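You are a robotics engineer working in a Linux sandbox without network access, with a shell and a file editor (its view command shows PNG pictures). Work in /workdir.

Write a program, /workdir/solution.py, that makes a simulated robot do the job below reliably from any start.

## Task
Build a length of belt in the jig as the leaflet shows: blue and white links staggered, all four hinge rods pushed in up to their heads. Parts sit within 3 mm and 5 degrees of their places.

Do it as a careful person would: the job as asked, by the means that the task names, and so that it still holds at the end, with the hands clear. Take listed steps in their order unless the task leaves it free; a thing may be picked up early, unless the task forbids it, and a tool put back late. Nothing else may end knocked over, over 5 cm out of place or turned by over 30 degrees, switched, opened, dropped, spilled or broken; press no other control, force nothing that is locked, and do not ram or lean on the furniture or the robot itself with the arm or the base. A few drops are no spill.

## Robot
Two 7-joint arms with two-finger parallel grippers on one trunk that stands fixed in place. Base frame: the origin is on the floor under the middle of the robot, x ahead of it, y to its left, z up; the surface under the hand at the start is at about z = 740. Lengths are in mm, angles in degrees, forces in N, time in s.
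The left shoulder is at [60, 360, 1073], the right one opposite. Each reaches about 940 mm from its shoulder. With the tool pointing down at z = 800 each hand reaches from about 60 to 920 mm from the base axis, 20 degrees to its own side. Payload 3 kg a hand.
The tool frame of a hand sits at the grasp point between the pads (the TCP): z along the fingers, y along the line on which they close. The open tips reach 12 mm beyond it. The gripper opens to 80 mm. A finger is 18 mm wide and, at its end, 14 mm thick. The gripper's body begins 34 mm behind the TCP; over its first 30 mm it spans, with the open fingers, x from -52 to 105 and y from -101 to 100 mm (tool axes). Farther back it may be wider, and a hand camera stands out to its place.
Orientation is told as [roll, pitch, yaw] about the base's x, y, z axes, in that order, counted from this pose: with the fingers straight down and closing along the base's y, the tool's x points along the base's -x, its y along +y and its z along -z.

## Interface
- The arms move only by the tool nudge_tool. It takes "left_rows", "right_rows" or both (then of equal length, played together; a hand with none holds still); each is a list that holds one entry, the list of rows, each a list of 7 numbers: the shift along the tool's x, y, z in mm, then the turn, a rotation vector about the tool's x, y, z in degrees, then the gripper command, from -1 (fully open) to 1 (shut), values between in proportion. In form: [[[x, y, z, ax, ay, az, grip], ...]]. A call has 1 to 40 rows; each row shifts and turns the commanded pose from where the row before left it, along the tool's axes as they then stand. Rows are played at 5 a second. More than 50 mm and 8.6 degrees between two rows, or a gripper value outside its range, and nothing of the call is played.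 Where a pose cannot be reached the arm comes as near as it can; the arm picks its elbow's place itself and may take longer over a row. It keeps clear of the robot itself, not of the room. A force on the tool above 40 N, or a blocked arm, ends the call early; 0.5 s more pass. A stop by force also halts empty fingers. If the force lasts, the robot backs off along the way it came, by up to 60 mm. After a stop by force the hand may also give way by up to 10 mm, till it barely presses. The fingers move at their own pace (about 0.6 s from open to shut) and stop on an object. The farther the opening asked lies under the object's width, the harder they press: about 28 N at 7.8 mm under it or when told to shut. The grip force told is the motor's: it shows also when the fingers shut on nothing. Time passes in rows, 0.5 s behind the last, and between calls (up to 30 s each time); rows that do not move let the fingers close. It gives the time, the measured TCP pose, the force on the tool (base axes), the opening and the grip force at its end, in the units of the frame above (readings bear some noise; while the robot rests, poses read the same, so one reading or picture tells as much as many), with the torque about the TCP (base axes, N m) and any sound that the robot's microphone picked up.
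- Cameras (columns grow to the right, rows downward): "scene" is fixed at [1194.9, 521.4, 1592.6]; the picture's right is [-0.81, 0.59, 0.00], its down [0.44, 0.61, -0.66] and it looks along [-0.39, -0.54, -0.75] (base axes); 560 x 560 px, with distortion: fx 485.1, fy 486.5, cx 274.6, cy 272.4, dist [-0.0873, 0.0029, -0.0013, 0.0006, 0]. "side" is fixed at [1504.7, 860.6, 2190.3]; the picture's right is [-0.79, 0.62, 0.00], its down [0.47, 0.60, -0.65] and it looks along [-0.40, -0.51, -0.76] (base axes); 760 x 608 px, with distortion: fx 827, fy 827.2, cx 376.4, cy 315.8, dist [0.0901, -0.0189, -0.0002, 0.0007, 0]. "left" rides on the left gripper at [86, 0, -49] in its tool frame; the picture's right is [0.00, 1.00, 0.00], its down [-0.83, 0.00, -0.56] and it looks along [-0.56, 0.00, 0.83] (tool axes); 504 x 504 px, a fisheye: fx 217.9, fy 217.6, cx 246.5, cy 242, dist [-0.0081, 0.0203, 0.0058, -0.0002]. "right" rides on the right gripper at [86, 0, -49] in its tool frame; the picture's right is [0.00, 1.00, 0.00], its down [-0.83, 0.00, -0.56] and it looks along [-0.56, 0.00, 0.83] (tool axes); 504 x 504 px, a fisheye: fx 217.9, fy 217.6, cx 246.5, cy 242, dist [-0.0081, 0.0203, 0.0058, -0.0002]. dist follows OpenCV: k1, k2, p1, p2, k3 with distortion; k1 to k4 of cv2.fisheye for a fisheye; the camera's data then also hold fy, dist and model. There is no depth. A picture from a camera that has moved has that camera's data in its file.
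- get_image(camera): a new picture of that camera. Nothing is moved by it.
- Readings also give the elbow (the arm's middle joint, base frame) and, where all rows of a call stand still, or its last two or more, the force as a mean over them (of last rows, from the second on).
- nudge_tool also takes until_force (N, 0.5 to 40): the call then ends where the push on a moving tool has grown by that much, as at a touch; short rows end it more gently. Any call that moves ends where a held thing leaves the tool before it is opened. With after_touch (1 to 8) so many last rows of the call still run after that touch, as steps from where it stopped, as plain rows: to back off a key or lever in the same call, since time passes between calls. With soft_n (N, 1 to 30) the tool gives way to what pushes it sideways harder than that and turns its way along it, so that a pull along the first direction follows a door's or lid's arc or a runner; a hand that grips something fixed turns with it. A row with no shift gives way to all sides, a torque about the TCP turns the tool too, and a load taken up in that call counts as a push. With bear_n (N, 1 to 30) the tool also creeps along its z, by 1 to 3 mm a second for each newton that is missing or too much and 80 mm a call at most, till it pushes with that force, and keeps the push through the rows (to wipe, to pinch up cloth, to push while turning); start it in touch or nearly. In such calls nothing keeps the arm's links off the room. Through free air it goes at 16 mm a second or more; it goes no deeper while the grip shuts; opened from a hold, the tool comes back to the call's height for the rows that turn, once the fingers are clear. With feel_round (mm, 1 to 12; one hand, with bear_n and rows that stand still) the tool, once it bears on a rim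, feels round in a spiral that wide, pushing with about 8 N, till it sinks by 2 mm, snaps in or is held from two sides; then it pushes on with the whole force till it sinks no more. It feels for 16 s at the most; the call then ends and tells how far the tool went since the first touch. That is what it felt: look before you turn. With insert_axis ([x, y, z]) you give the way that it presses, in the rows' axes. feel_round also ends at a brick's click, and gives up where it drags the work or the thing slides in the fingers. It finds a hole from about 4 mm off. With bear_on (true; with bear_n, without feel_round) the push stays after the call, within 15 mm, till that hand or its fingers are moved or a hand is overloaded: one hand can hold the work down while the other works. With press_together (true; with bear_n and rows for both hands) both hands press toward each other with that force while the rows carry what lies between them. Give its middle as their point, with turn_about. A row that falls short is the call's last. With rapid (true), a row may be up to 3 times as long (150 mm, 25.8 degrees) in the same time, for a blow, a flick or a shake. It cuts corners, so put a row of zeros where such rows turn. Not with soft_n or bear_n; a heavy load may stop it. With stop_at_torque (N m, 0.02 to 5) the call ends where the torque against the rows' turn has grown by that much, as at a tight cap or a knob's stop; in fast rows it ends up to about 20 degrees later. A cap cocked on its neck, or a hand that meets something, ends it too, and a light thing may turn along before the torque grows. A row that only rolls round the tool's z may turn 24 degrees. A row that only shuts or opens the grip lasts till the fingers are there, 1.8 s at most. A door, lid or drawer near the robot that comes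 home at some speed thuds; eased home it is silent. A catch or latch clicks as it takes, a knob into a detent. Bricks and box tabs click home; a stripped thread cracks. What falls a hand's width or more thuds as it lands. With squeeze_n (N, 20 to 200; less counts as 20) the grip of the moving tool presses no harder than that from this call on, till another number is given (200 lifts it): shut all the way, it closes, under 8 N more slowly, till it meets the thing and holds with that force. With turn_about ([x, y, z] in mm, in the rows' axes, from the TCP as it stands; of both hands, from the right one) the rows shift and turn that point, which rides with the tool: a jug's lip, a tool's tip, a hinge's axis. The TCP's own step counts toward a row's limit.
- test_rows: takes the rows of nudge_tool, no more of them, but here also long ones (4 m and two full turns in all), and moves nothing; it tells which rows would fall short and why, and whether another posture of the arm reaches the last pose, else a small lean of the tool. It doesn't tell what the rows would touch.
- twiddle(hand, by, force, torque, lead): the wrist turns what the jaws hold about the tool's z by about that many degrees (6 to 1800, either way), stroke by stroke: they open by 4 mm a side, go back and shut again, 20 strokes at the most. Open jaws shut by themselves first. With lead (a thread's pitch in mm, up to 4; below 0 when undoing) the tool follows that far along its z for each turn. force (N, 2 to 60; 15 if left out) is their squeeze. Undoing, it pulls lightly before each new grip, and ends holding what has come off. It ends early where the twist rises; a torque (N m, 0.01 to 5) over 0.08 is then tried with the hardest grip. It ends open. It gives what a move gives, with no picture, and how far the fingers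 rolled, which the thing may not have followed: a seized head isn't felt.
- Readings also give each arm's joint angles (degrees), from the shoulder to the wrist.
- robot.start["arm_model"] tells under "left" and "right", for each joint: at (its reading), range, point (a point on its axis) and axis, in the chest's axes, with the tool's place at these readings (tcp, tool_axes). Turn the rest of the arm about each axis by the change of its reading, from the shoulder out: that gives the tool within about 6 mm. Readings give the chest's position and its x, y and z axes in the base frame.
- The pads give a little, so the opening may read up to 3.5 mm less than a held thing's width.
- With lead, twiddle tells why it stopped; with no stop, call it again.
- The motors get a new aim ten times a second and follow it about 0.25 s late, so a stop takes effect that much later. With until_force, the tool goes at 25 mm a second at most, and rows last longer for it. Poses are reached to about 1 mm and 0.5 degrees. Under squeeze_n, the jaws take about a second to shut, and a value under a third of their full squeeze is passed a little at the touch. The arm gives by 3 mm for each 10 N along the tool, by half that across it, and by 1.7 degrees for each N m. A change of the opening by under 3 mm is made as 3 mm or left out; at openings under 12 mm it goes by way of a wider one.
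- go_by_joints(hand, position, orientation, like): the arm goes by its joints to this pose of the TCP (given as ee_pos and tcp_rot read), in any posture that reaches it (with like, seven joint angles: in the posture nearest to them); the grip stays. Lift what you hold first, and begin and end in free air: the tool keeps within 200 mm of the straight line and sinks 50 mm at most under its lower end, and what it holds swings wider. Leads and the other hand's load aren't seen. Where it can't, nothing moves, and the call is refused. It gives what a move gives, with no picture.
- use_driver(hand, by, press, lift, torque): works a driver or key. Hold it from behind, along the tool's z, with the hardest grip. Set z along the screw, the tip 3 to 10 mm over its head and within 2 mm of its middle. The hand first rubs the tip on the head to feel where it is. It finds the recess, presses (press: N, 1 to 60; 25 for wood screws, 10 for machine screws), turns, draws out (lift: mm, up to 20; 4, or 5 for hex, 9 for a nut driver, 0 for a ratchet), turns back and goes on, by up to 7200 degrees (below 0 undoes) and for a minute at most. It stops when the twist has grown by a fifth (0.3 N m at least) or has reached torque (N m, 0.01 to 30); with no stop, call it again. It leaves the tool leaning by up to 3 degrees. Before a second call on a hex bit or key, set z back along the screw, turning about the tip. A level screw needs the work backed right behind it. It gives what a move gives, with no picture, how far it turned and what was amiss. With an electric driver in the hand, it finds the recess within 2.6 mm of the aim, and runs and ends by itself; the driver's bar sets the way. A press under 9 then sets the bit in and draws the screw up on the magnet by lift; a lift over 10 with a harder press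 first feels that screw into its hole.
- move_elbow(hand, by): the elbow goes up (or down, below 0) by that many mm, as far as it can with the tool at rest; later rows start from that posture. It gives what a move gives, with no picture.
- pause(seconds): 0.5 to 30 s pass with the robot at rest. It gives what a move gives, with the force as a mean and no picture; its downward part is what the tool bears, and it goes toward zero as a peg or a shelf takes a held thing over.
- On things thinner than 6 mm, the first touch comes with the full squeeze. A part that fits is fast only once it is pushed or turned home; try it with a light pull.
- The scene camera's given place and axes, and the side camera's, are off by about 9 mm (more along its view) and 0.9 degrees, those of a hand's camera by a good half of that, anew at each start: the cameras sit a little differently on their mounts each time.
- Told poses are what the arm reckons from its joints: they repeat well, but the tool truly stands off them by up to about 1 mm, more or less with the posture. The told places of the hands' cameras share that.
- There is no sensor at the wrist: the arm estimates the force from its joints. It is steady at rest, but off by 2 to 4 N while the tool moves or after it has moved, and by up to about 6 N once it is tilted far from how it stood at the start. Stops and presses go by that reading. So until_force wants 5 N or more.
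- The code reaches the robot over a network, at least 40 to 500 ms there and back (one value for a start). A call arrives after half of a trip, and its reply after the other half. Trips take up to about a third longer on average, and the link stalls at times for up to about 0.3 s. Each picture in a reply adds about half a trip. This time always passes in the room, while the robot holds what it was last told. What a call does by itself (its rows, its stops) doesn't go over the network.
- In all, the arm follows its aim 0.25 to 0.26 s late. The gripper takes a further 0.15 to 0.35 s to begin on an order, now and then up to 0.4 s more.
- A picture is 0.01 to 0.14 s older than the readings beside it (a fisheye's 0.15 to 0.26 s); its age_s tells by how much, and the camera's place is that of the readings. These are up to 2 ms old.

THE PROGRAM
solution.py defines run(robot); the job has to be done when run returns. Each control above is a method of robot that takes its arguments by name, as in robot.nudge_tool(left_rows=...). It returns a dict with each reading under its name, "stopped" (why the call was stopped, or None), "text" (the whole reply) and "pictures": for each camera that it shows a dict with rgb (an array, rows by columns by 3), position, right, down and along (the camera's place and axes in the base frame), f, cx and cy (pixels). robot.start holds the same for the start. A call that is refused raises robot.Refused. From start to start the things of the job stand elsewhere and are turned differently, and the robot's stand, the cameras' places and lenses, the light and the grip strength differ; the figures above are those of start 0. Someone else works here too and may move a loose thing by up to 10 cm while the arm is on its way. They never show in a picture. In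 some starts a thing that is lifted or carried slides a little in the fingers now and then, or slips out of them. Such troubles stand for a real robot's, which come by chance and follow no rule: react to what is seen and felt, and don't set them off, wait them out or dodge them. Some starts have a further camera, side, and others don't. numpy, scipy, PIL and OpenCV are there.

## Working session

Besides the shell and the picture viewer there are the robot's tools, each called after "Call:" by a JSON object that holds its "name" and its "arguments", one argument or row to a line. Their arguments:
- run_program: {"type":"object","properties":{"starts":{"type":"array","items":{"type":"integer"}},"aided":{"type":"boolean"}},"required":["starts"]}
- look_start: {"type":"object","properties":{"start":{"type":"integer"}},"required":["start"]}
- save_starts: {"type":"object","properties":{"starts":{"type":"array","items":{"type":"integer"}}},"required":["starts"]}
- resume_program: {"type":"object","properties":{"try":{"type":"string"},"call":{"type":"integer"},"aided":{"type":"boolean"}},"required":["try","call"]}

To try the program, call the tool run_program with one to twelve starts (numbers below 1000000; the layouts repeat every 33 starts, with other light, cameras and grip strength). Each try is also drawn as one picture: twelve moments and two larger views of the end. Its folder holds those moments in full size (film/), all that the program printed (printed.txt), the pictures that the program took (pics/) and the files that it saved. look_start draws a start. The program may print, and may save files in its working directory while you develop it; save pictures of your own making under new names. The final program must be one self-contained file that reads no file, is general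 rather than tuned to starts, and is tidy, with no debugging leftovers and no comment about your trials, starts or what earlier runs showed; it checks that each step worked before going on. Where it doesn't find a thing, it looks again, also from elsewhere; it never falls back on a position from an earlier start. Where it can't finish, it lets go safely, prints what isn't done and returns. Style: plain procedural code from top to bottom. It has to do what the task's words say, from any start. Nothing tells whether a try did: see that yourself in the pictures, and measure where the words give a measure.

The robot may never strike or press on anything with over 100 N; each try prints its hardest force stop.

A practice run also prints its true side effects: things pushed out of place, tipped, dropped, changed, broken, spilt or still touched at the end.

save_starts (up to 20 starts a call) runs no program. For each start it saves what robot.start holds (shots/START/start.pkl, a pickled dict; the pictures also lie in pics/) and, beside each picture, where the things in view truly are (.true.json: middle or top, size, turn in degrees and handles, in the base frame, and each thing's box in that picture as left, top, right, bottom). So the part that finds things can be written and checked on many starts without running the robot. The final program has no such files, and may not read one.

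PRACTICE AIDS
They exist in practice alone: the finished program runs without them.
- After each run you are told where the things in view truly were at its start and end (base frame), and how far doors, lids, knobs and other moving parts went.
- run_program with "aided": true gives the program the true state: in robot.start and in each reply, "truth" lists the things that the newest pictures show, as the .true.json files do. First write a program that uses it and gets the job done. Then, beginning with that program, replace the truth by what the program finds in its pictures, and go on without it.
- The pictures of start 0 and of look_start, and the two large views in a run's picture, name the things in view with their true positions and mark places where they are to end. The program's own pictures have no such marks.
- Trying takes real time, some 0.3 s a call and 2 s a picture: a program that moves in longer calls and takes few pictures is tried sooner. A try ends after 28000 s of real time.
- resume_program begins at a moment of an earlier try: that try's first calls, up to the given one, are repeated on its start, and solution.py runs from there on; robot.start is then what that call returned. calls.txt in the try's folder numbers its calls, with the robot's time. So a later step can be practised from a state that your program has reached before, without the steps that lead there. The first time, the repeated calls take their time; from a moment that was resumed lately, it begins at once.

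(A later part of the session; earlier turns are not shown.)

```bash
cd /workdir; cat > /tmp/l.py <<'E'
import pickle,json,glob
for s in range(33):
    d=pickle.load(open(f'shots/{s}/start.pkl','rb'))
    th={}
    for f in glob.glob(f'shots/{s}/pics/*.true.json'):
        for t in json.load(open(f))['things']:
            th[(t['name'],tuple(t['centre']))]=t
    print('==',s,list(d['pictures']),d['left_ee_pos'],d['right_ee_pos'],d['chest position'])
    for n in sorted(set(k[0] for k in th)):
        print('   ',n,[(tuple(int(x) for x in t['centre']),int(t['yaw']),t['tilt']) for k,t in th.items() if k[0]==n], set(tuple(t['size']) for k,t in th.items() if k[0]==n))
E
python3 /tmp/l.py
```

```text
== 0 ['scene', 'right', 'left', 'side'] [496.5, 142.7, 1023.7] [614.2, -248.2, 1049.7] [0.1, -0.0, 1073.1]
    belt leaflet [((350, -8, 873), 94, 0)] {(420.0, 193.0, 265.0)}
    hinge rod [((753, 377, 759), 129, 0), ((727, 356, 759), 129, 0), ((701, 334, 759), 129, 0), ((674, 313, 759), 129, 0)] {(164.0, 12.0, 12.0)}
    long belt link [((831, -351, 754), -167, 0), ((516, -154, 754), 93, 0), ((554, -281, 754), 85, 0), ((573, 137, 754), 70, 0)] {(99.0, 52.0, 28.0)}
    rod rest [((718, 340, 750), 129, 0)] {(140.0, 136.0, 20.0)}
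    short belt link [((869, -91, 754), -85, 0), ((683, -300, 754), -15, 0), ((436, -286, 754), 163, 0), ((818, 58, 754), -166, 0)] {(49.0, 52.0, 28.0)}
== 1 ['scene', 'right', 'left', 'side'] [545.8, 185.3, 1019.9] [507.4, -218.9, 1088.2] [0.0, -0.1, 1073.0]
    hinge rod [((678, -298, 759), -82, 0), ((712, -293, 759), -82, 0), ((746, -288, 759), -82, 0), ((779, -283, 759), -82, 0)] {(164.0, 12.0, 12.0)}
    long belt link [((691, 233, 754), -169, 0), ((434, 214, 754), -177, 0), ((586, 366, 754), 173, 0), ((337, -236, 754), -138, 0)] {(99.0, 52.0, 28.0)}
    rod rest [((728, -284, 750), -82, 0)] {(140.0, 136.0, 20.0)}
    short belt link [((425, 306, 754), 48, 0), ((730, 359, 754), 62, 0), ((809, 52, 754), -87, 0), ((435, -107, 754), -105, 0)] {(49.0, 52.0, 28.0)}
== 2 ['scene', 'right', 'left', 'side'] [498.9, 236.2, 1083.5] [579.8, -171.6, 1040.2] [0.1, -0.2, 1073.1]
    belt leaflet [((377, -50, 873), 86, 0)] {(420.0, 193.0, 265.0)}
    hinge rod [((729, 329, 759), 98, 0), ((695, 324, 759), 98, 0), ((661, 320, 759), 98, 0), ((628, 315, 759), 98, 0)] {(164.0, 12.0, 12.0)}
    long belt link [((848, -312, 754), -173, 0), ((679, -204, 754), 113, 0), ((537, -255, 754), 84, 0), ((428, 286, 754), -32, 0)] {(99.0, 52.0, 28.0)}
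    rod rest [((679, 316, 750), 98, 0)] {(140.0, 136.0, 20.0)}
    short belt link [((694, -385, 754), -46, 0), ((824, -73, 754), 38, 0), ((587, -373, 754), 125, 0), ((579, 96, 754), 91, 0)] {(49.0, 52.0, 28.0)}
== 3 ['scene', 'right', 'left', 'side'] [481.2, 186.3, 1079.0] [585.2, -292.1, 1046.0] [-0.2, 0.1, 1073.1]
    belt leaflet [((372, 30, 873), 93, 0)] {(420.0, 193.0, 265.0)}
    hinge rod [((847, 297, 759), 65, 0), ((816, 312, 759), 65, 0), ((785, 326, 759), 65, 0), ((754, 340, 759), 65, 0)] {(164.0, 12.0, 12.0)}
    long belt link [((503, -264, 754), -157, 0), ((830, 102, 754), -29, 0), ((532, -33, 754), 94, 0), ((615, 224, 754), -2, 0)] {(99.0, 52.0, 28.0)}
    short belt link [((654, -370, 754), 177, 0), ((776, -273, 754), -155, 0), ((653, -125, 754), -68, 0), ((816, -53, 754), 10, 0)] {(49.0, 52.0, 28.0)}
== 4 ['scene', 'right', 'left', 'side'] [557.6, 214.0, 994.6] [612.7, -264.5, 1013.6] [-0.0, 0.2, 1073.0]
    belt leaflet [((907, 129, 873), -92, 0)] {(420.0, 193.0, 265.0)}
    hinge rod [((510, -275, 759), -100, 0), ((543, -281, 759), -100, 0), ((577, -286, 759), -100, 0), ((610, -292, 759), -100, 0)] {(164.0, 12.0, 12.0)}
    long belt link [((399, 76, 754), 80, 0), ((449, 398, 754), 14, 0), ((707, 258, 754), -114, 0), ((630, -134, 754), 167, 0)] {(99.0, 52.0, 28.0)}
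    rod rest [((561, -278, 750), -100, 0)] {(140.0, 136.0, 20.0)}
    short belt link [((393, 203, 754), 168, 0), ((494, 316, 754), 174, 0), ((599, 252, 754), 63, 0), ((499, -69, 754), 171, 0)] {(49.0, 52.0, 28.0)}
== 5 ['scene', 'right', 'left', 'side'] [534.2, 254.0, 1099.1] [603.7, -333.6, 1002.1] [-0.0, -0.1, 1072.9]
    hinge rod [((490, -251, 759), -103, 0), ((524, -258, 759), -103, 0), ((557, -266, 759), -103, 0), ((590, -273, 759), -103, 0)] {(164.0, 12.0, 12.0)}
    long belt link [((440, -3, 754), -84, 0), ((446, 223, 754), 142, 0), ((715, 423, 754), -104, 0), ((733, -112, 754), -161, 0)] {(99.0, 52.0, 28.0)}
    rod rest [((541, -256, 750), -103, 0)] {(140.0, 136.0, 20.0)}
    short belt link [((452, 372, 754), 119, 0), ((682, 286, 754), -152, 0), ((488, 104, 754), -141, 0), ((773, 191, 754), -69, 0)] {(49.0, 52.0, 28.0)}
== 6 ['scene', 'right', 'left', 'side'] [464.9, 243.0, 1025.0] [618.9, -207.2, 1023.9] [0.1, -0.0, 1072.8]
    belt leaflet [((899, -96, 873), -89, 0)] {(420.0, 193.0, 265.0)}
    hinge rod [((615, -310, 759), -85, 0), ((649, -307, 759), -85, 0), ((683, -304, 759), -85, 0), ((717, -301, 759), -85, 0)] {(164.0, 12.0, 12.0)}
    long belt link [((637, 211, 754), -88, 0), ((429, 139, 754), -101, 0), ((640, 315, 754), 13, 0), ((513, -94, 754), 116, 0)] {(99.0, 52.0, 28.0)}
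    rod rest [((665, -299, 750), -85, 0)] {(140.0, 136.0, 20.0)}
    short belt link [((601, 419, 754), -45, 0), ((760, 368, 754), 43, 0), ((513, 361, 754), 65, 0), ((643, -119, 754), -59, 0)] {(49.0, 52.0, 28.0)}
== 7 ['scene', 'right', 'left', 'side'] [502.7, 193.3, 1048.0] [636.1, -218.1, 1043.0] [-0.0, -0.0, 1073.0]
    belt leaflet [((393, -30, 873), 107, 0)] {(420.0, 193.0, 265.0)}
    hinge rod [((731, 342, 759), 117, 0), ((701, 327, 759), 117, 0), ((670, 312, 759), 117, 0), ((640, 296, 759), 117, 0)] {(164.0, 12.0, 12.0)}
    long belt link [((865, -240, 754), -107, 0), ((646, -221, 754), -101, 0), ((461, -341, 754), -120, 0), ((640, 144, 754), 101, 0)] {(99.0, 52.0, 28.0)}
    rod rest [((688, 314, 750), 117, 0)] {(140.0, 136.0, 20.0)}
    short belt link [((741, -291, 754), -109, 0), ((872, -5, 754), -101, 0), ((701, -459, 754), -59, 0), ((380, 259, 754), -41, 0)] {(49.0, 52.0, 28.0)}
== 8 ['scene', 'right', 'left', 'side'] [649.1, 231.7, 1043.4] [529.5, -264.3, 1052.0] [-0.0, -0.0, 1072.9]
    belt leaflet [((396, 81, 873), 87, 0)] {(420.0, 193.0, 265.0)}
    hinge rod [((841, 418, 759), 113, 0), ((809, 404, 759), 113, 0), ((778, 391, 759), 113, 0), ((747, 378, 759), 113, 0)] {(164.0, 12.0, 12.0)}
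    long belt link [((700, -260, 754), -13, 0), ((701, -372, 754), -145, 0), ((555, -154, 754), 87, 0), ((766, 206, 754), 165, 0)] {(99.0, 52.0, 28.0)}
    rod rest [((796, 392, 750), 113, 0)] {(140.0, 136.0, 20.0)}
    short belt link [((834, -280, 754), 56, 0), ((563, -265, 754), 55, 0), ((756, -158, 754), 67, 0), ((646, -153, 754), -169, 0)] {(49.0, 52.0, 28.0)}
== 9 ['scene', 'right', 'left', 'side'] [518.9, 388.8, 1024.6] [515.9, -147.7, 1044.8] [-0.1, 0.1, 1073.0]
    belt leaflet [((377, 105, 873), 89, 0)] {(420.0, 193.0, 265.0)}
    hinge rod [((789, 408, 759), 63, 0), ((759, 423, 759), 63, 0), ((729, 438, 759), 63, 0), ((698, 454, 759), 63, 0)] {(164.0, 12.0, 12.0)}
    long belt link [((846, -3, 754), 50, 0), ((734, -126, 754), 105, 0), ((608, -180, 754), 167, 0), ((673, 218, 754), 16, 0)] {(99.0, 52.0, 28.0)}
    rod rest [((741, 425, 750), 63, 0)] {(140.0, 136.0, 20.0)}
    short belt link [((589, -275, 754), 149, 0), ((496, -190, 754), 116, 0), ((801, -277, 754), -139, 0), ((570, 268, 754), -4, 0)] {(49.0, 52.0, 28.0)}
== 10 ['scene', 'right', 'left', 'side'] [627.5, 267.1, 1099.6] [578.6, -332.5, 1083.4] [-0.0, 0.0, 1073.1]
    hinge rod [((476, -363, 759), -53, 0), ((503, -342, 759), -53, 0), ((530, -321, 759), -53, 0), ((557, -301, 759), -53, 0)] {(164.0, 12.0, 12.0)}
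    long belt link [((415, 127, 754), 45, 0), ((568, 222, 754), -90, 0), ((696, 245, 754), -149, 0), ((778, -382, 754), -169, 0)] {(99.0, 52.0, 28.0)}
    rod rest [((513, -327, 750), -53, 0)] {(140.0, 136.0, 20.0)}
    short belt link [((883, 333, 754), 0, 0), ((714, 408, 754), 75, 0), ((590, 331, 754), 114, 0), ((484, -105, 754), -147, 0)] {(49.0, 52.0, 28.0)}
== 11 ['scene', 'right', 'left', 'side'] [559.5, 321.4, 1058.5] [549.0, -219.5, 1028.1] [0.0, -0.0, 1073.0]
    hinge rod [((459, -321, 759), -116, 0), ((490, -336, 759), -116, 0), ((520, -351, 759), -116, 0), ((551, -366, 759), -116, 0)] {(164.0, 12.0, 12.0)}
    long belt link [((386, 235, 754), 160, 0), ((556, 152, 754), -83, 0), ((696, 134, 754), 16, 0), ((432, -151, 754), -154, 0)] {(99.0, 52.0, 28.0)}
    rod rest [((508, -338, 750), -116, 0)] {(140.0, 136.0, 20.0)}
    short belt link [((401, 133, 754), 174, 0), ((549, 408, 754), -151, 0), ((495, 315, 754), -44, 0), ((633, -188, 754), -76, 0)] {(49.0, 52.0, 28.0)}
== 12 ['scene', 'right', 'left', 'side'] [590.1, 260.5, 994.7] [496.7, -216.2, 1086.6] [-0.2, 0.2, 1073.0]
    belt leaflet [((950, 40, 873), -87, 0)] {(420.0, 193.0, 265.0)}
    hinge rod [((487, -295, 759), -112, 0), ((518, -308, 759), -112, 0), ((550, -321, 759), -112, 0), ((581, -334, 759), -112, 0)] {(164.0, 12.0, 12.0)}
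    long belt link [((442, -52, 754), -102, 0), ((590, 241, 754), -96, 0), ((741, 205, 754), 157, 0), ((644, -129, 754), 89, 0)] {(99.0, 52.0, 28.0)}
    rod rest [((536, -309, 750), -112, 0)] {(140.0, 136.0, 20.0)}
    short belt link [((408, 322, 754), -72, 0), ((568, 407, 754), -56, 0), ((411, 59, 754), 169, 0), ((782, -37, 754), -31, 0)] {(49.0, 52.0, 28.0)}
== 13 ['scene', 'right', 'left', 'side'] [601.7, 176.9, 1085.7] [594.1, -267.7, 1025.0] [-0.1, 0.0, 1073.1]
    hinge rod [((631, -338, 759), -99, 0), ((665, -344, 759), -99, 0), ((698, -349, 759), -99, 0), ((732, -354, 759), -99, 0)] {(164.0, 12.0, 12.0)}
    long belt link [((688, 415, 754), -156, 0), ((705, 153, 754), 25, 0), ((522, -40, 754), -180, 0), ((430, -286, 754), -13, 0)] {(99.0, 52.0, 28.0)}
    rod rest [((683, -340, 750), -99, 0)] {(140.0, 136.0, 20.0)}
    short belt link [((516, 284, 754), -65, 0), ((586, 167, 754), 10, 0), ((702, 259, 754), 123, 0), ((757, -200, 754), 83, 0)] {(49.0, 52.0, 28.0)}
== 14 ['scene', 'right', 'left', 'side'] [543.5, 212.2, 997.3] [511.7, -233.3, 1067.4] [0.1, -0.0, 1073.0]
    hinge rod [((444, -259, 759), -69, 0), ((476, -247, 759), -69, 0), ((508, -235, 759), -69, 0), ((539, -222, 759), -69, 0)] {(164.0, 12.0, 12.0)}
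    long belt link [((430, 105, 754), 47, 0), ((666, 314, 754), -72, 0), ((498, 241, 754), -65, 0), ((701, -147, 754), -70, 0)] {(99.0, 52.0, 28.0)}
    rod rest [((490, -235, 750), -69, 0)] {(140.0, 136.0, 20.0)}
    short belt link [((655, 446, 754), -136, 0), ((735, 186, 754), -156, 0), ((757, 266, 754), 92, 0), ((462, -68, 754), 4, 0)] {(49.0, 52.0, 28.0)}
== 15 ['scene', 'right', 'left', 'side'] [581.7, 254.8, 1071.5] [482.9, -178.6, 1097.7] [0.1, 0.0, 1073.2]
    belt leaflet [((847, 20, 873), -104, 0)] {(420.0, 193.0, 265.0)}
    hinge rod [((390, -342, 759), -76, 0), ((423, -334, 759), -76, 0), ((456, -325, 759), -76, 0), ((489, -317, 759), -76, 0)] {(164.0, 12.0, 12.0)}
    long belt link [((600, 360, 754), -47, 0), ((571, 115, 754), -44, 0), ((380, 23, 754), 178, 0), ((414, -118, 754), 55, 0)] {(99.0, 52.0, 28.0)}
    rod rest [((438, -324, 750), -76, 0)] {(140.0, 136.0, 20.0)}
    short belt link [((826, 306, 754), 115, 0), ((638, 262, 754), 99, 0), ((412, 121, 754), 70, 0), ((655, -307, 754), 148, 0)] {(49.0, 52.0, 28.0)}
== 16 ['scene', 'right', 'left', 'side'] [336.1, 677.3, 997.9] [553.6, -206.2, 1075.5] [-0.0, 0.1, 1072.9]
    belt leaflet [((425, 10, 873), 83, 0)] {(420.0, 193.0, 265.0)}
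    hinge rod [((873, 374, 759), 93, 0), ((839, 372, 759), 93, 0), ((805, 370, 759), 93, 0), ((771, 368, 759), 93, 0)] {(164.0, 12.0, 12.0)}
    long belt link [((801, -169, 754), 92, 0), ((504, -307, 754), -77, 0), ((654, -152, 754), 2, 0), ((549, 432, 754), -98, 0)] {(99.0, 52.0, 28.0)}
    short belt link [((875, -377, 754), 64, 0), ((800, -289, 754), -95, 0), ((876, -43, 754), -94, 0), ((767, 181, 754), 105, 0)] {(49.0, 52.0, 28.0)}
== 17 ['scene', 'right', 'left', 'side'] [583.4, 230.0, 1086.1] [558.1, -338.8, 991.0] [-0.1, 0.0, 1072.8]
    belt leaflet [((397, -198, 873), 92, 0)] {(420.0, 193.0, 265.0)}
    hinge rod [((753, 202, 759), 78, 0), ((719, 210, 759), 78, 0), ((686, 217, 759), 78, 0), ((653, 224, 759), 78, 0)] {(164.0, 12.0, 12.0)}
    long belt link [((860, -88, 754), -99, 0), ((899, -267, 754), -71, 0), ((683, -328, 754), 53, 0), ((764, 42, 754), -48, 0)] {(99.0, 52.0, 28.0)}
    rod rest [((701, 207, 750), 78, 0)] {(140.0, 136.0, 20.0)}
    short belt link [((759, -481, 754), -151, 0), ((622, -446, 754), -151, 0), ((555, -525, 754), -2, 0), ((566, 140, 754), -96, 0)] {(49.0, 52.0, 28.0)}
== 18 ['scene', 'right', 'left', 'side'] [519.4, 193.5, 1035.9] [492.8, -237.5, 1040.1] [0.1, -0.2, 1073.0]
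    belt leaflet [((338, -50, 873), 91, 0)] {(420.0, 193.0, 265.0)}
    hinge rod [((843, 125, 759), 86, 0), ((809, 128, 759), 86, 0), ((775, 130, 759), 86, 0), ((741, 133, 759), 86, 0)] {(164.0, 12.0, 12.0)}
    long belt link [((832, -46, 754), 150, 0), ((676, -267, 754), -78, 0), ((540, -222, 754), -26, 0), ((568, 145, 754), -14, 0)] {(99.0, 52.0, 28.0)}
    rod rest [((792, 123, 750), 86, 0)] {(140.0, 136.0, 20.0)}
    short belt link [((854, -310, 754), -127, 0), ((659, -466, 754), 21, 0), ((528, -335, 754), -132, 0), ((514, -123, 754), -62, 0)] {(49.0, 52.0, 28.0)}
== 19 ['scene', 'right', 'left', 'side'] [589.2, 220.4, 1029.8] [533.1, -190.7, 1024.8] [0.1, -0.0, 1073.0]
    hinge rod [((527, -363, 759), -113, 0), ((559, -377, 759), -113, 0), ((590, -390, 759), -113, 0), ((621, -403, 759), -113, 0)] {(164.0, 12.0, 12.0)}
    long belt link [((739, 337, 754), -62, 0), ((538, 22, 754), 176, 0), ((727, 116, 754), -151, 0), ((574, -110, 754), 94, 0)] {(99.0, 52.0, 28.0)}
    rod rest [((577, -377, 750), -113, 0)] {(140.0, 136.0, 20.0)}
    short belt link [((605, 174, 754), -2, 0), ((584, 340, 754), 70, 0), ((805, 217, 754), 45, 0), ((882, -485, 754), 64, 0)] {(49.0, 52.0, 28.0)}
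== 20 ['scene', 'right', 'left', 'side'] [488.5, 280.7, 1053.4] [545.6, -161.2, 1028.8] [0.1, 0.0, 1072.8]
    hinge rod [((637, -248, 759), -88, 0), ((671, -247, 759), -88, 0), ((705, -246, 759), -88, 0), ((739, -245, 759), -88, 0)] {(164.0, 12.0, 12.0)}
    long belt link [((467, 115, 754), -60, 0), ((643, 204, 754), -79, 0), ((783, 80, 756), -111, 2), ((444, -92, 754), -135, 0)] {(99.0, 52.0, 28.0)}
    rod rest [((688, -241, 750), -88, 0)] {(140.0, 136.0, 20.0)}
    short belt link [((554, 294, 754), -121, 0), ((425, 344, 754), 13, 0), ((744, 453, 754), -158, 0), ((704, -105, 754), 82, 0)] {(49.0, 52.0, 28.0)}
== 21 ['scene', 'right', 'left', 'side'] [653.1, 190.2, 1004.5] [614.0, -334.3, 1001.0] [0.1, -0.0, 1073.0]
    belt leaflet [((943, -7, 873), -96, 0)] {(420.0, 193.0, 265.0)}
    hinge rod [((608, -250, 759), -108, 0), ((640, -261, 759), -108, 0), ((672, -271, 759), -108, 0), ((704, -282, 759), -108, 0)] {(164.0, 12.0, 12.0)}
    long belt link [((447, 141, 754), -117, 0), ((855, 360, 754), -15, 0), ((692, 255, 754), -86, 0), ((403, -357, 754), -66, 0)] {(99.0, 52.0, 28.0)}
    rod rest [((658, -260, 750), -108, 0)] {(140.0, 136.0, 20.0)}
    short belt link [((439, 280, 754), -121, 0), ((596, 401, 754), -122, 0), ((694, 397, 754), -148, 0), ((424, -93, 754), -173, 0)] {(49.0, 52.0, 28.0)}
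== 22 ['scene', 'right', 'left', 'side'] [491.8, 238.5, 1038.1] [470.2, -216.5, 1070.5] [-0.1, 0.2, 1073.1]
    hinge rod [((618, -316, 759), -96, 0), ((652, -320, 759), -96, 0), ((685, -324, 759), -96, 0), ((719, -327, 759), -96, 0)] {(164.0, 12.0, 12.0)}
    long belt link [((497, 143, 754), 133, 0), ((667, 193, 754), -71, 0), ((546, 289, 754), -92, 0), ((459, -168, 754), -66, 0)] {(99.0, 52.0, 28.0)}
    rod rest [((669, -316, 750), -96, 0)] {(140.0, 136.0, 20.0)}
    short belt link [((702, 315, 754), -156, 0), ((625, 469, 754), 66, 0), ((919, 287, 754), -38, 0), ((470, 21, 754), 77, 0)] {(49.0, 52.0, 28.0)}
== 23 ['scene', 'right', 'left', 'side'] [496.4, 175.0, 1079.9] [514.2, -257.0, 1079.7] [0.0, -0.1, 1073.1]
    belt leaflet [((409, -96, 873), 93, 0)] {(420.0, 193.0, 265.0)}
    hinge rod [((711, 236, 759), 63, 0), ((681, 252, 759), 63, 0), ((651, 268, 759), 63, 0), ((621, 283, 759), 63, 0)] {(164.0, 12.0, 12.0)}
    long belt link [((733, -319, 754), 26, 0), ((604, -273, 754), -152, 0), ((785, -485, 754), 94, 0), ((586, 85, 754), -52, 0)] {(99.0, 52.0, 28.0)}
    rod rest [((663, 254, 750), 63, 0)] {(140.0, 136.0, 20.0)}
    short belt link [((590, -391, 754), -131, 0), ((456, -394, 754), -13, 0), ((591, -543, 754), -111, 0), ((819, 1, 754), 173, 0)] {(49.0, 52.0, 28.0)}
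== 24 ['scene', 'right', 'left', 'side'] [621.8, 258.9, 1080.5] [516.2, -182.8, 1075.9] [-0.1, 0.1, 1072.9]
    belt leaflet [((353, -60, 873), 88, 0)] {(420.0, 193.0, 265.0)}
    hinge rod [((718, 376, 759), 99, 0), ((684, 371, 759), 99, 0), ((650, 366, 759), 99, 0), ((617, 360, 759), 99, 0)] {(164.0, 12.0, 12.0)}
    long belt link [((862, -291, 754), 54, 0), ((843, 127, 754), 155, 0), ((547, -147, 754), 14, 0), ((425, 302, 754), 105, 0)] {(99.0, 52.0, 28.0)}
    rod rest [((668, 362, 750), 99, 0)] {(140.0, 136.0, 20.0)}
    short belt link [((873, -143, 754), -91, 0), ((722, -181, 754), -88, 0), ((528, -271, 754), 60, 0), ((849, 223, 754), -140, 0)] {(49.0, 52.0, 28.0)}
== 25 ['scene', 'right', 'left', 'side'] [523.6, 251.5, 1097.6] [605.9, -226.5, 1005.4] [0.2, -0.3, 1073.0]
    belt leaflet [((373, -23, 873), 85, 0)] {(420.0, 193.0, 265.0)}
    hinge rod [((850, 300, 759), 107, 0), ((817, 290, 759), 107, 0), ((785, 280, 759), 107, 0), ((752, 270, 759), 107, 0)] {(164.0, 12.0, 12.0)}
    long belt link [((643, -141, 754), -168, 0), ((738, -366, 754), 22, 0), ((532, -120, 754), 87, 0), ((641, 462, 754), 173, 0)] {(99.0, 52.0, 28.0)}
    short belt link [((600, -277, 754), 134, 0), ((814, -156, 754), -11, 0), ((725, -232, 754), 55, 0), ((854, 125, 754), 71, 0)] {(49.0, 52.0, 28.0)}
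== 26 ['scene', 'right', 'left', 'side'] [575.2, 339.3, 1048.1] [666.3, -168.8, 1020.6] [-0.1, 0.1, 1072.9]
    belt leaflet [((359, -24, 873), 95, 0)] {(420.0, 193.0, 265.0)}
    hinge rod [((801, 381, 759), 79, 0), ((768, 388, 759), 79, 0), ((734, 394, 759), 79, 0), ((701, 401, 759), 79, 0)] {(164.0, 12.0, 12.0)}
    long belt link [((720, 170, 754), -43, 0), ((810, -289, 754), -25, 0), ((602, 186, 754), -95, 0), ((549, 329, 754), 76, 0)] {(99.0, 52.0, 28.0)}
    rod rest [((750, 385, 750), 79, 0)] {(140.0, 136.0, 20.0)}
    short belt link [((586, -188, 754), 179, 0), ((814, -139, 754), -8, 0), ((625, -424, 754), 102, 0), ((873, 207, 754), 69, 0)] {(49.0, 52.0, 28.0)}
== 27 ['scene', 'right', 'left', 'side'] [629.4, 280.6, 1004.1] [523.0, -185.7, 1009.8] [0.1, 0.1, 1073.0]
    hinge rod [((528, -238, 759), -77, 0), ((561, -231, 759), -77, 0), ((594, -223, 759), -77, 0), ((628, -216, 759), -77, 0)] {(164.0, 12.0, 12.0)}
    long belt link [((544, 135, 754), 23, 0), ((722, 486, 754), -35, 0), ((835, 334, 754), 9, 0), ((638, -56, 754), 47, 0)] {(99.0, 52.0, 28.0)}
    rod rest [((576, -221, 750), -77, 0)] {(140.0, 136.0, 20.0)}
    short belt link [((463, 326, 754), 100, 0), ((555, 250, 754), -148, 0), ((847, 473, 754), 9, 0), ((888, 59, 754), 24, 0)] {(49.0, 52.0, 28.0)}
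== 28 ['scene', 'right', 'left', 'side'] [618.6, 191.8, 1040.6] [544.3, -411.8, 1085.0] [0.0, 0.1, 1073.2]
    hinge rod [((519, -381, 759), -64, 0), ((549, -366, 759), -64, 0), ((580, -351, 759), -64, 0), ((611, -336, 759), -64, 0)] {(164.0, 12.0, 12.0)}
    long belt link [((398, -63, 754), 31, 0), ((682, -176, 754), -51, 0), ((545, 161, 754), 132, 0), ((761, -380, 754), -89, 0)] {(99.0, 52.0, 28.0)}
    rod rest [((562, -353, 750), -64, 0)] {(140.0, 136.0, 20.0)}
    short belt link [((742, 149, 754), -171, 0), ((774, 368, 754), -111, 0), ((718, 240, 754), 30, 0), ((384, -289, 754), 3, 0)] {(49.0, 52.0, 28.0)}
== 29 ['scene', 'right', 'left', 'side'] [621.3, 222.7, 1056.3] [523.1, -177.8, 1032.1] [0.0, 0.2, 1073.0]
    belt leaflet [((905, 71, 873), -90, 0)] {(420.0, 193.0, 265.0)}
    hinge rod [((460, -192, 759), -84, 0), ((493, -189, 759), -84, 0), ((527, -185, 759), -84, 0), ((561, -182, 759), -84, 0)] {(164.0, 12.0, 12.0)}
    long belt link [((549, 23, 754), 122, 0), ((297, 358, 754), -140, 0), ((482, 452, 754), -162, 0), ((785, -256, 754), 54, 0)] {(99.0, 52.0, 28.0)}
    rod rest [((510, -181, 750), -84, 0)] {(140.0, 136.0, 20.0)}
    short belt link [((632, 379, 754), 49, 0), ((425, 211, 754), -2, 0), ((721, 394, 754), 41, 0), ((411, 33, 754), -23, 0)] {(49.0, 52.0, 28.0)}
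== 30 ['scene', 'right', 'left', 'side'] [553.7, 227.0, 1048.0] [539.8, -245.9, 1015.5] [0.0, 0.0, 1073.1]
    hinge rod [((492, -332, 759), -63, 0), ((523, -317, 759), -63, 0), ((553, -302, 759), -63, 0), ((583, -286, 759), -63, 0)] {(164.0, 12.0, 12.0)}
    long belt link [((557, 199, 754), 179, 0), ((913, 224, 754), -161, 0), ((516, 20, 754), 50, 0), ((705, -247, 754), 81, 0)] {(99.0, 52.0, 28.0)}
    rod rest [((535, -304, 750), -63, 0)] {(140.0, 136.0, 20.0)}
    short belt link [((795, 260, 754), -135, 0), ((717, 370, 754), -143, 0), ((594, 384, 754), 141, 0), ((574, -162, 754), -8, 0)] {(49.0, 52.0, 28.0)}
== 31 ['scene', 'right', 'left', 'side'] [542.5, 209.1, 1018.2] [594.0, -285.7, 1040.0] [0.0, -0.1, 1073.2]
    belt leaflet [((399, -171, 873), 92, 0)] {(420.0, 193.0, 265.0)}
    hinge rod [((820, 230, 759), 127, 0), ((793, 210, 759), 127, 0), ((766, 189, 759), 127, 0), ((739, 168, 759), 127, 0)] {(164.0, 12.0, 12.0)}
    long belt link [((753, -303, 754), -164, 0), ((671, -554, 754), -93, 0), ((556, -160, 754), -99, 0), ((765, 35, 754), -179, 0)] {(99.0, 52.0, 28.0)}
    rod rest [((783, 195, 750), 127, 0)] {(140.0, 136.0, 20.0)}
    short belt link [((736, -430, 754), 1, 0), ((590, -301, 754), -139, 0), ((885, -231, 754), -170, 0), ((470, 147, 754), -163, 0)] {(49.0, 52.0, 28.0)}
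== 32 ['scene', 'right', 'left', 'side'] [521.5, 172.7, 1045.8] [610.7, -243.6, 1059.7] [0.0, 0.1, 1073.2]
    belt leaflet [((905, -33, 873), -90, 0)] {(420.0, 193.0, 265.0)}
    hinge rod [((445, -319, 759), -69, 0), ((476, -307, 759), -69, 0), ((508, -294, 759), -69, 0), ((540, -282, 759), -69, 0)] {(164.0, 12.0, 12.0)}
    long belt link [((386, 65, 754), -129, 0), ((573, 225, 754), -102, 0), ((530, 458, 754), 43, 0), ((694, -109, 754), -52, 0)] {(99.0, 52.0, 28.0)}
    rod rest [((490, -295, 750), -69, 0)] {(140.0, 136.0, 20.0)}
    short belt link [((358, 243, 754), 171, 0), ((363, 315, 754), 4, 0), ((722, 219, 754), 160, 0), ((539, -104, 754), 63, 0)] {(49.0, 52.0, 28.0)}
```

```bash
cd /workdir; mkdir -p v; cat > /tmp/m.py <<'E'
import cv2,numpy as np
def mont(files,cols,out,sc=1):
    ims=[cv2.imread(f) for f in files]
    ims=[cv2.resize(i,None,fx=sc,fy=sc,interpolation=cv2.INTER_CUBIC if sc>1 else cv2.INTER_AREA) for i in ims]
    while len(ims)%cols: ims.append(ims[0]*0)
    cv2.imwrite(out,np.vstack([np.hstack(ims[i:i+cols]) for i in range(0,len(ims),cols)]))
mont([f'shots/{s}/pics/000_scene.png' for s in range(0,12)],4,'v/a.png',0.9)
mont([f'shots/{s}/pics/000_scene.png' for s in range(12,24)],4,'v/b.png',0.9)
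mont([f'shots/{s}/pics/000_left.png' for s in range(0,12)],4,'v/c.png',1)
E
python3 /tmp/m.py
```

```text
(no output)
```

View /workdir/v/a.png

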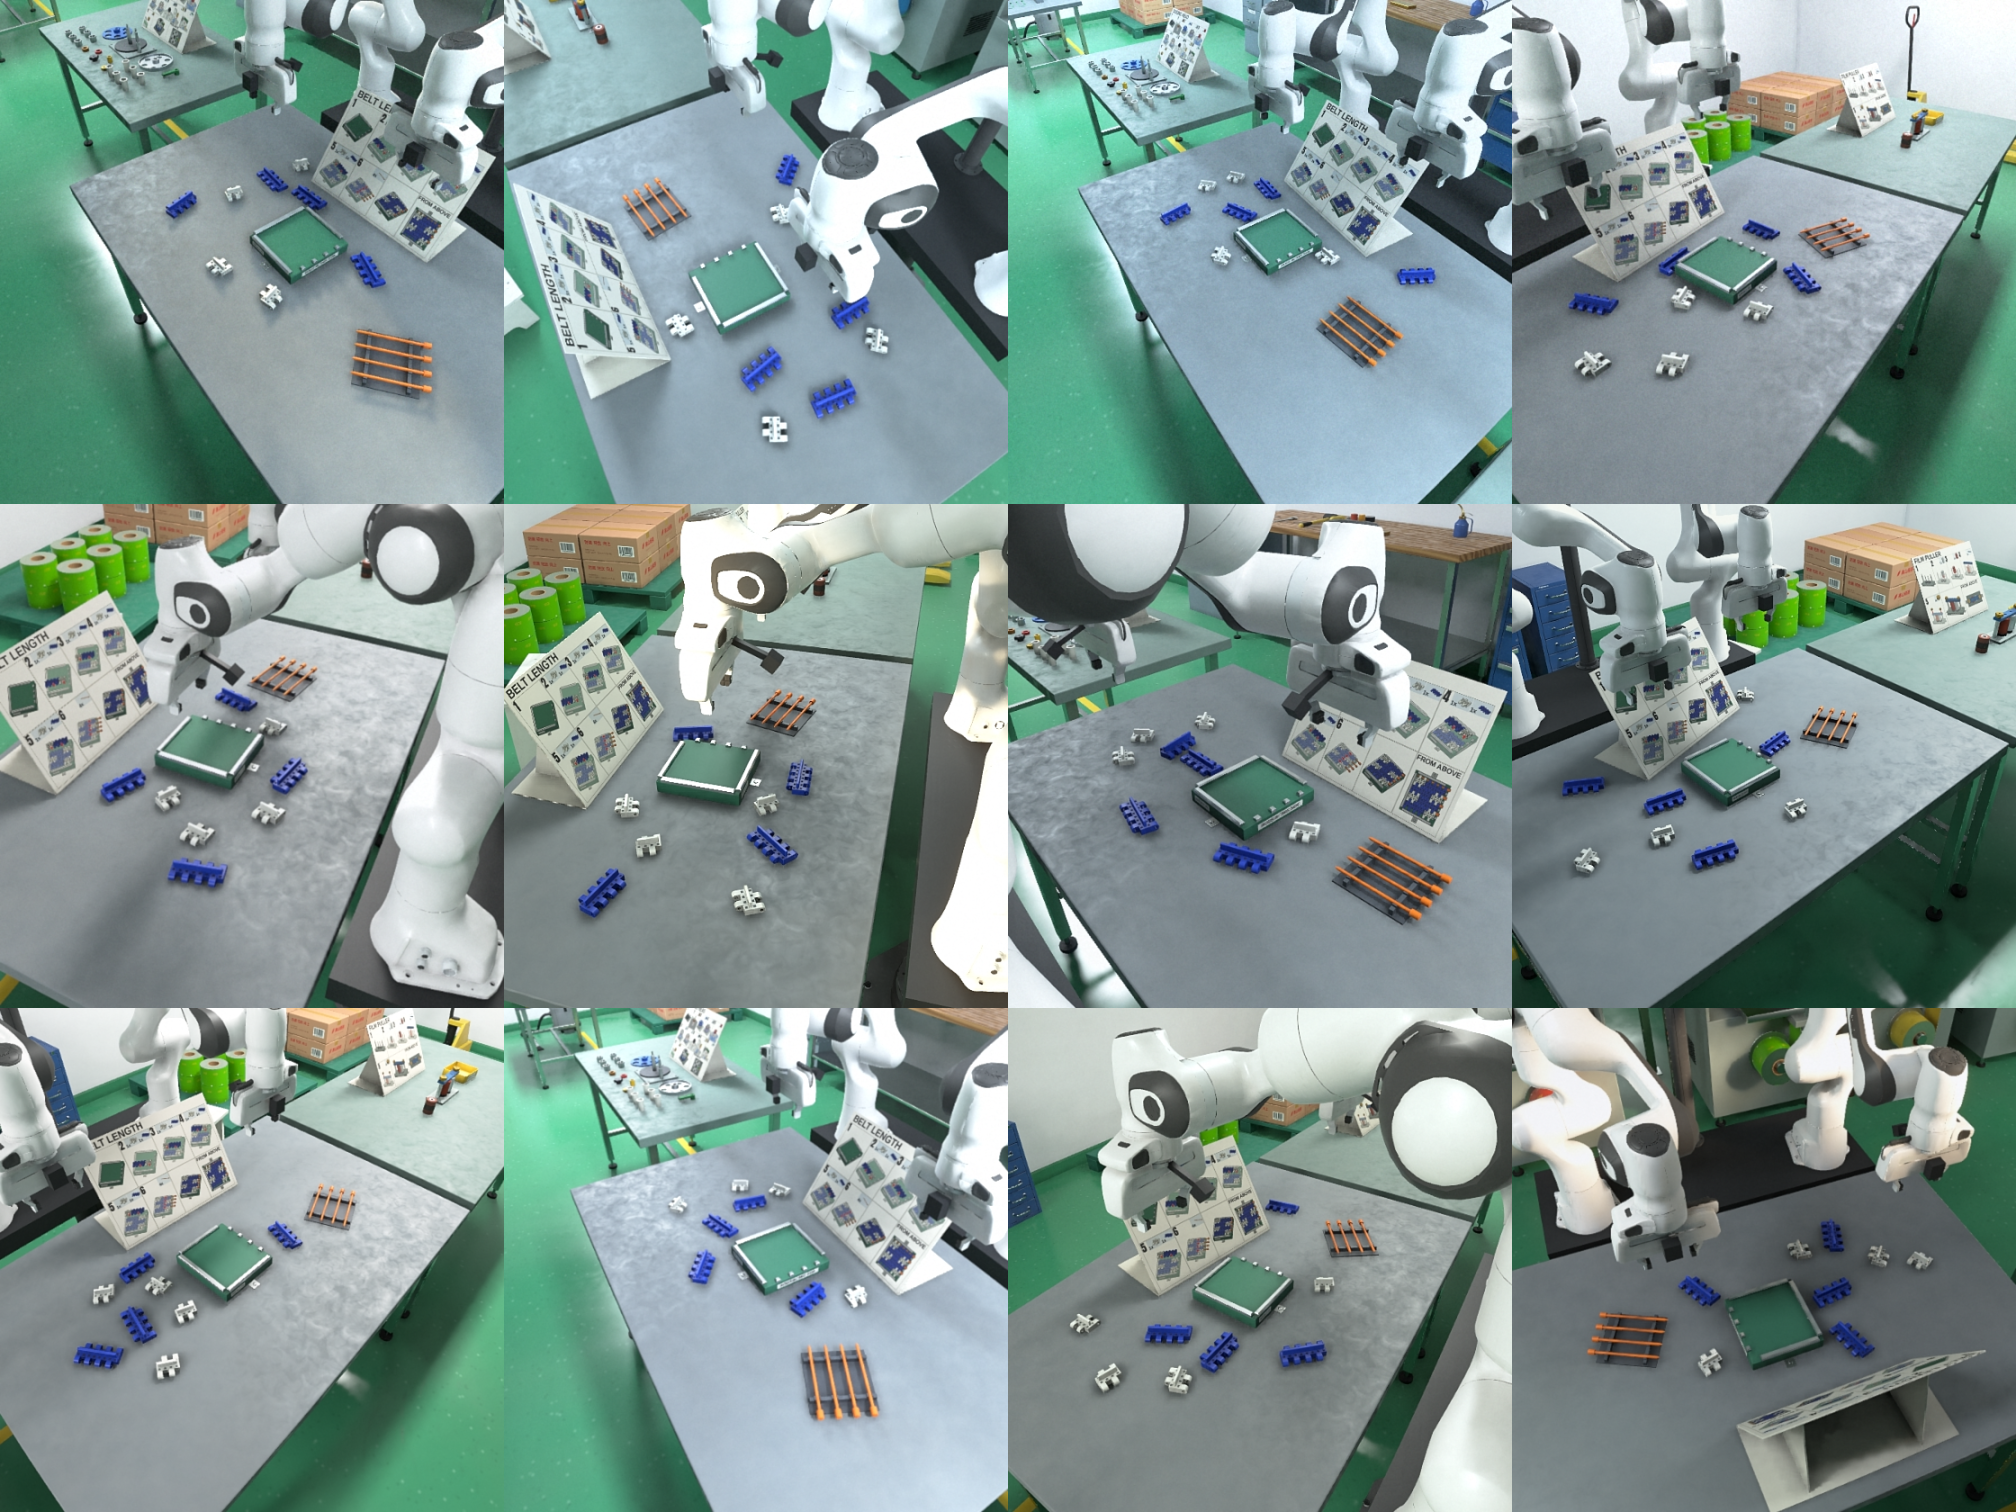

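View /workdir/v/c.png

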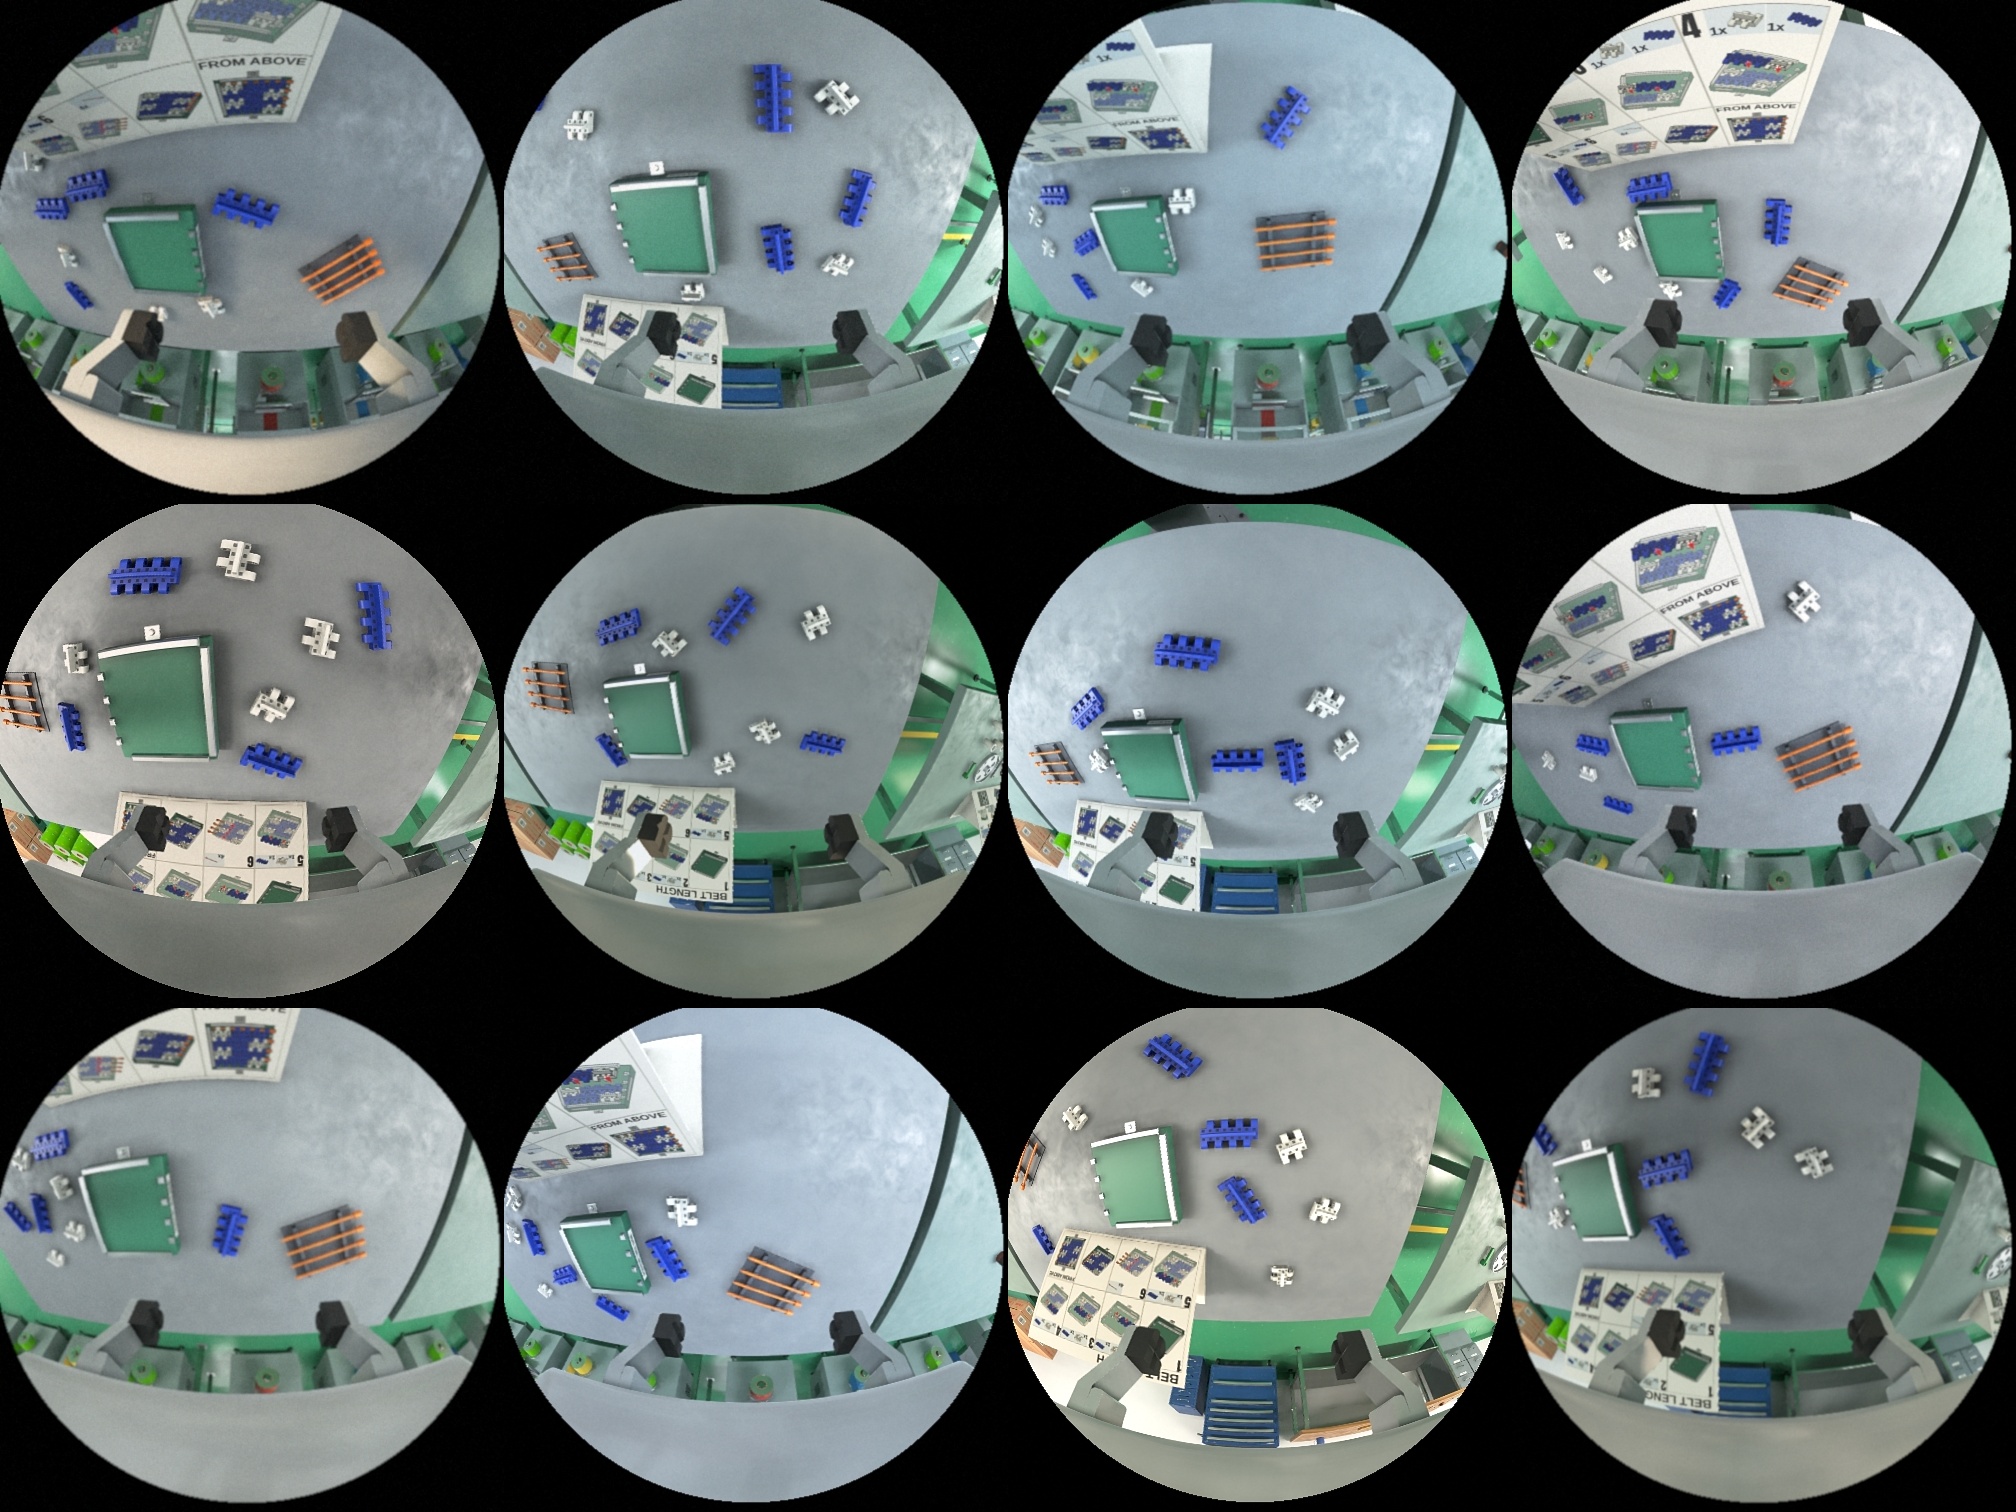

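Call:
{"name": "look_start", "arguments": {
  "start": 4
}}

```text
clock: 0.0
left_ee_pos: [557.6, 214.0, 994.6]
left_tcp_rot: [0.0, 0.0, 0.0]
left_wrist_force: [0.0, 0.1, 0.0]
left_wrist_torque: [-0.01, 0.0, 0.0]
left_opening: 80.0
left_grasp_force: 0.0
left_joint angles: [11.8, 0.5, 4.5, 130.1, -0.1, 49.4, 16.4]
left_elbow: [142.0, 335.7, 1388.0]
right_ee_pos: [612.7, -264.5, 1013.6]
right_tcp_rot: [0.1, 0.1, -0.1]
right_wrist_force: [0.0, 0.0, 0.0]
right_wrist_torque: [0.0, 0.0, 0.0]
right_opening: 80.0
right_grasp_force: 0.2
right_joint angles: [4.9, 5.8, 4.9, 120.1, -0.5, 54.2, 10.2]
right_elbow: [173.2, -343.0, 1379.0]
chest position: [-0.0, 0.2, 1073.0]
chest axes: [[1.0, -0.0002, 0.0], [0.0002, 1.0, 0.0], [0.0, 0.0, 1.0]]
pictures: runs/003_start4/pics/000_scene.png, runs/003_start4/pics/000_right.png, runs/003_start4/pics/000_left.png, runs/003_start4/pics/000_side.png
```

```bash
cd /workdir; python3 -c "
import pickle
for s in range(0,33,3):
    d=pickle.load(open(f'shots/{s}/start.pkl','rb'))
    for c in ('left','right'):
        p=d['pictures'][c]; print(s,c,p['f'],p['fy'],p['cx'],p['cy'],p['dist'],p['rgb'].shape)
"
```

```text
0 left 217.9 217.6 246.5 242.0 [-0.0081  0.0203  0.0058 -0.0002] (504, 504, 3)
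0 right 217.9 217.6 246.5 242.0 [-0.0081  0.0203  0.0058 -0.0002] (504, 504, 3)
3 left 217.9 217.6 246.5 242.0 [-0.0081  0.0203  0.0058 -0.0002] (504, 504, 3)
3 right 217.9 217.6 246.5 242.0 [-0.0081  0.0203  0.0058 -0.0002] (504, 504, 3)
6 left 217.9 217.6 246.5 242.0 [-0.0081  0.0203  0.0058 -0.0002] (504, 504, 3)
6 right 217.9 217.6 246.5 242.0 [-0.0081  0.0203  0.0058 -0.0002] (504, 504, 3)
9 left 217.9 217.6 246.5 242.0 [-0.0081  0.0203  0.0058 -0.0002] (504, 504, 3)
9 right 217.9 217.6 246.5 242.0 [-0.0081  0.0203  0.0058 -0.0002] (504, 504, 3)
12 left 217.9 217.6 246.5 242.0 [-0.0081  0.0203  0.0058 -0.0002] (504, 504, 3)
12 right 217.9 217.6 246.5 242.0 [-0.0081  0.0203  0.0058 -0.0002] (504, 504, 3)
15 left 217.9 217.6 246.5 242.0 [-0.0081  0.0203  0.0058 -0.0002] (504, 504, 3)
15 right 217.9 217.6 246.5 242.0 [-0.0081  0.0203  0.0058 -0.0002] (504, 504, 3)
18 left 217.9 217.6 246.5 242.0 [-0.0081  0.0203  0.0058 -0.0002] (504, 504, 3)
18 right 217.9 217.6 246.5 242.0 [-0.0081  0.0203  0.0058 -0.0002] (504, 504, 3)
21 left 217.9 217.6 246.5 242.0 [-0.0081  0.0203  0.0058 -0.0002] (504, 504, 3)
21 right 217.9 217.6 246.5 242.0 [-0.0081  0.0203  0.0058 -0.0002] (504, 504, 3)
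24 left 217.9 217.6 246.5 242.0 [-0.0081  0.0203  0.0058 -0.0002] (504, 504, 3)
24 right 217.9 217.6 246.5 242.0 [-0.0081  0.0203  0.0058 -0.0002] (504, 504, 3)
27 left 217.9 217.6 246.5 242.0 [-0.0081  0.0203  0.0058 -0.0002] (504, 504, 3)
27 right 217.9 217.6 246.5 242.0 [-0.0081  0.0203  0.0058 -0.0002] (504, 504, 3)
30 left 217.9 217.6 246.5 242.0 [-0.0081  0.0203  0.0058 -0.0002] (504, 504, 3)
30 right 217.9 217.6 246.5 242.0 [-0.0081  0.0203  0.0058 -0.0002] (504, 504, 3)
```

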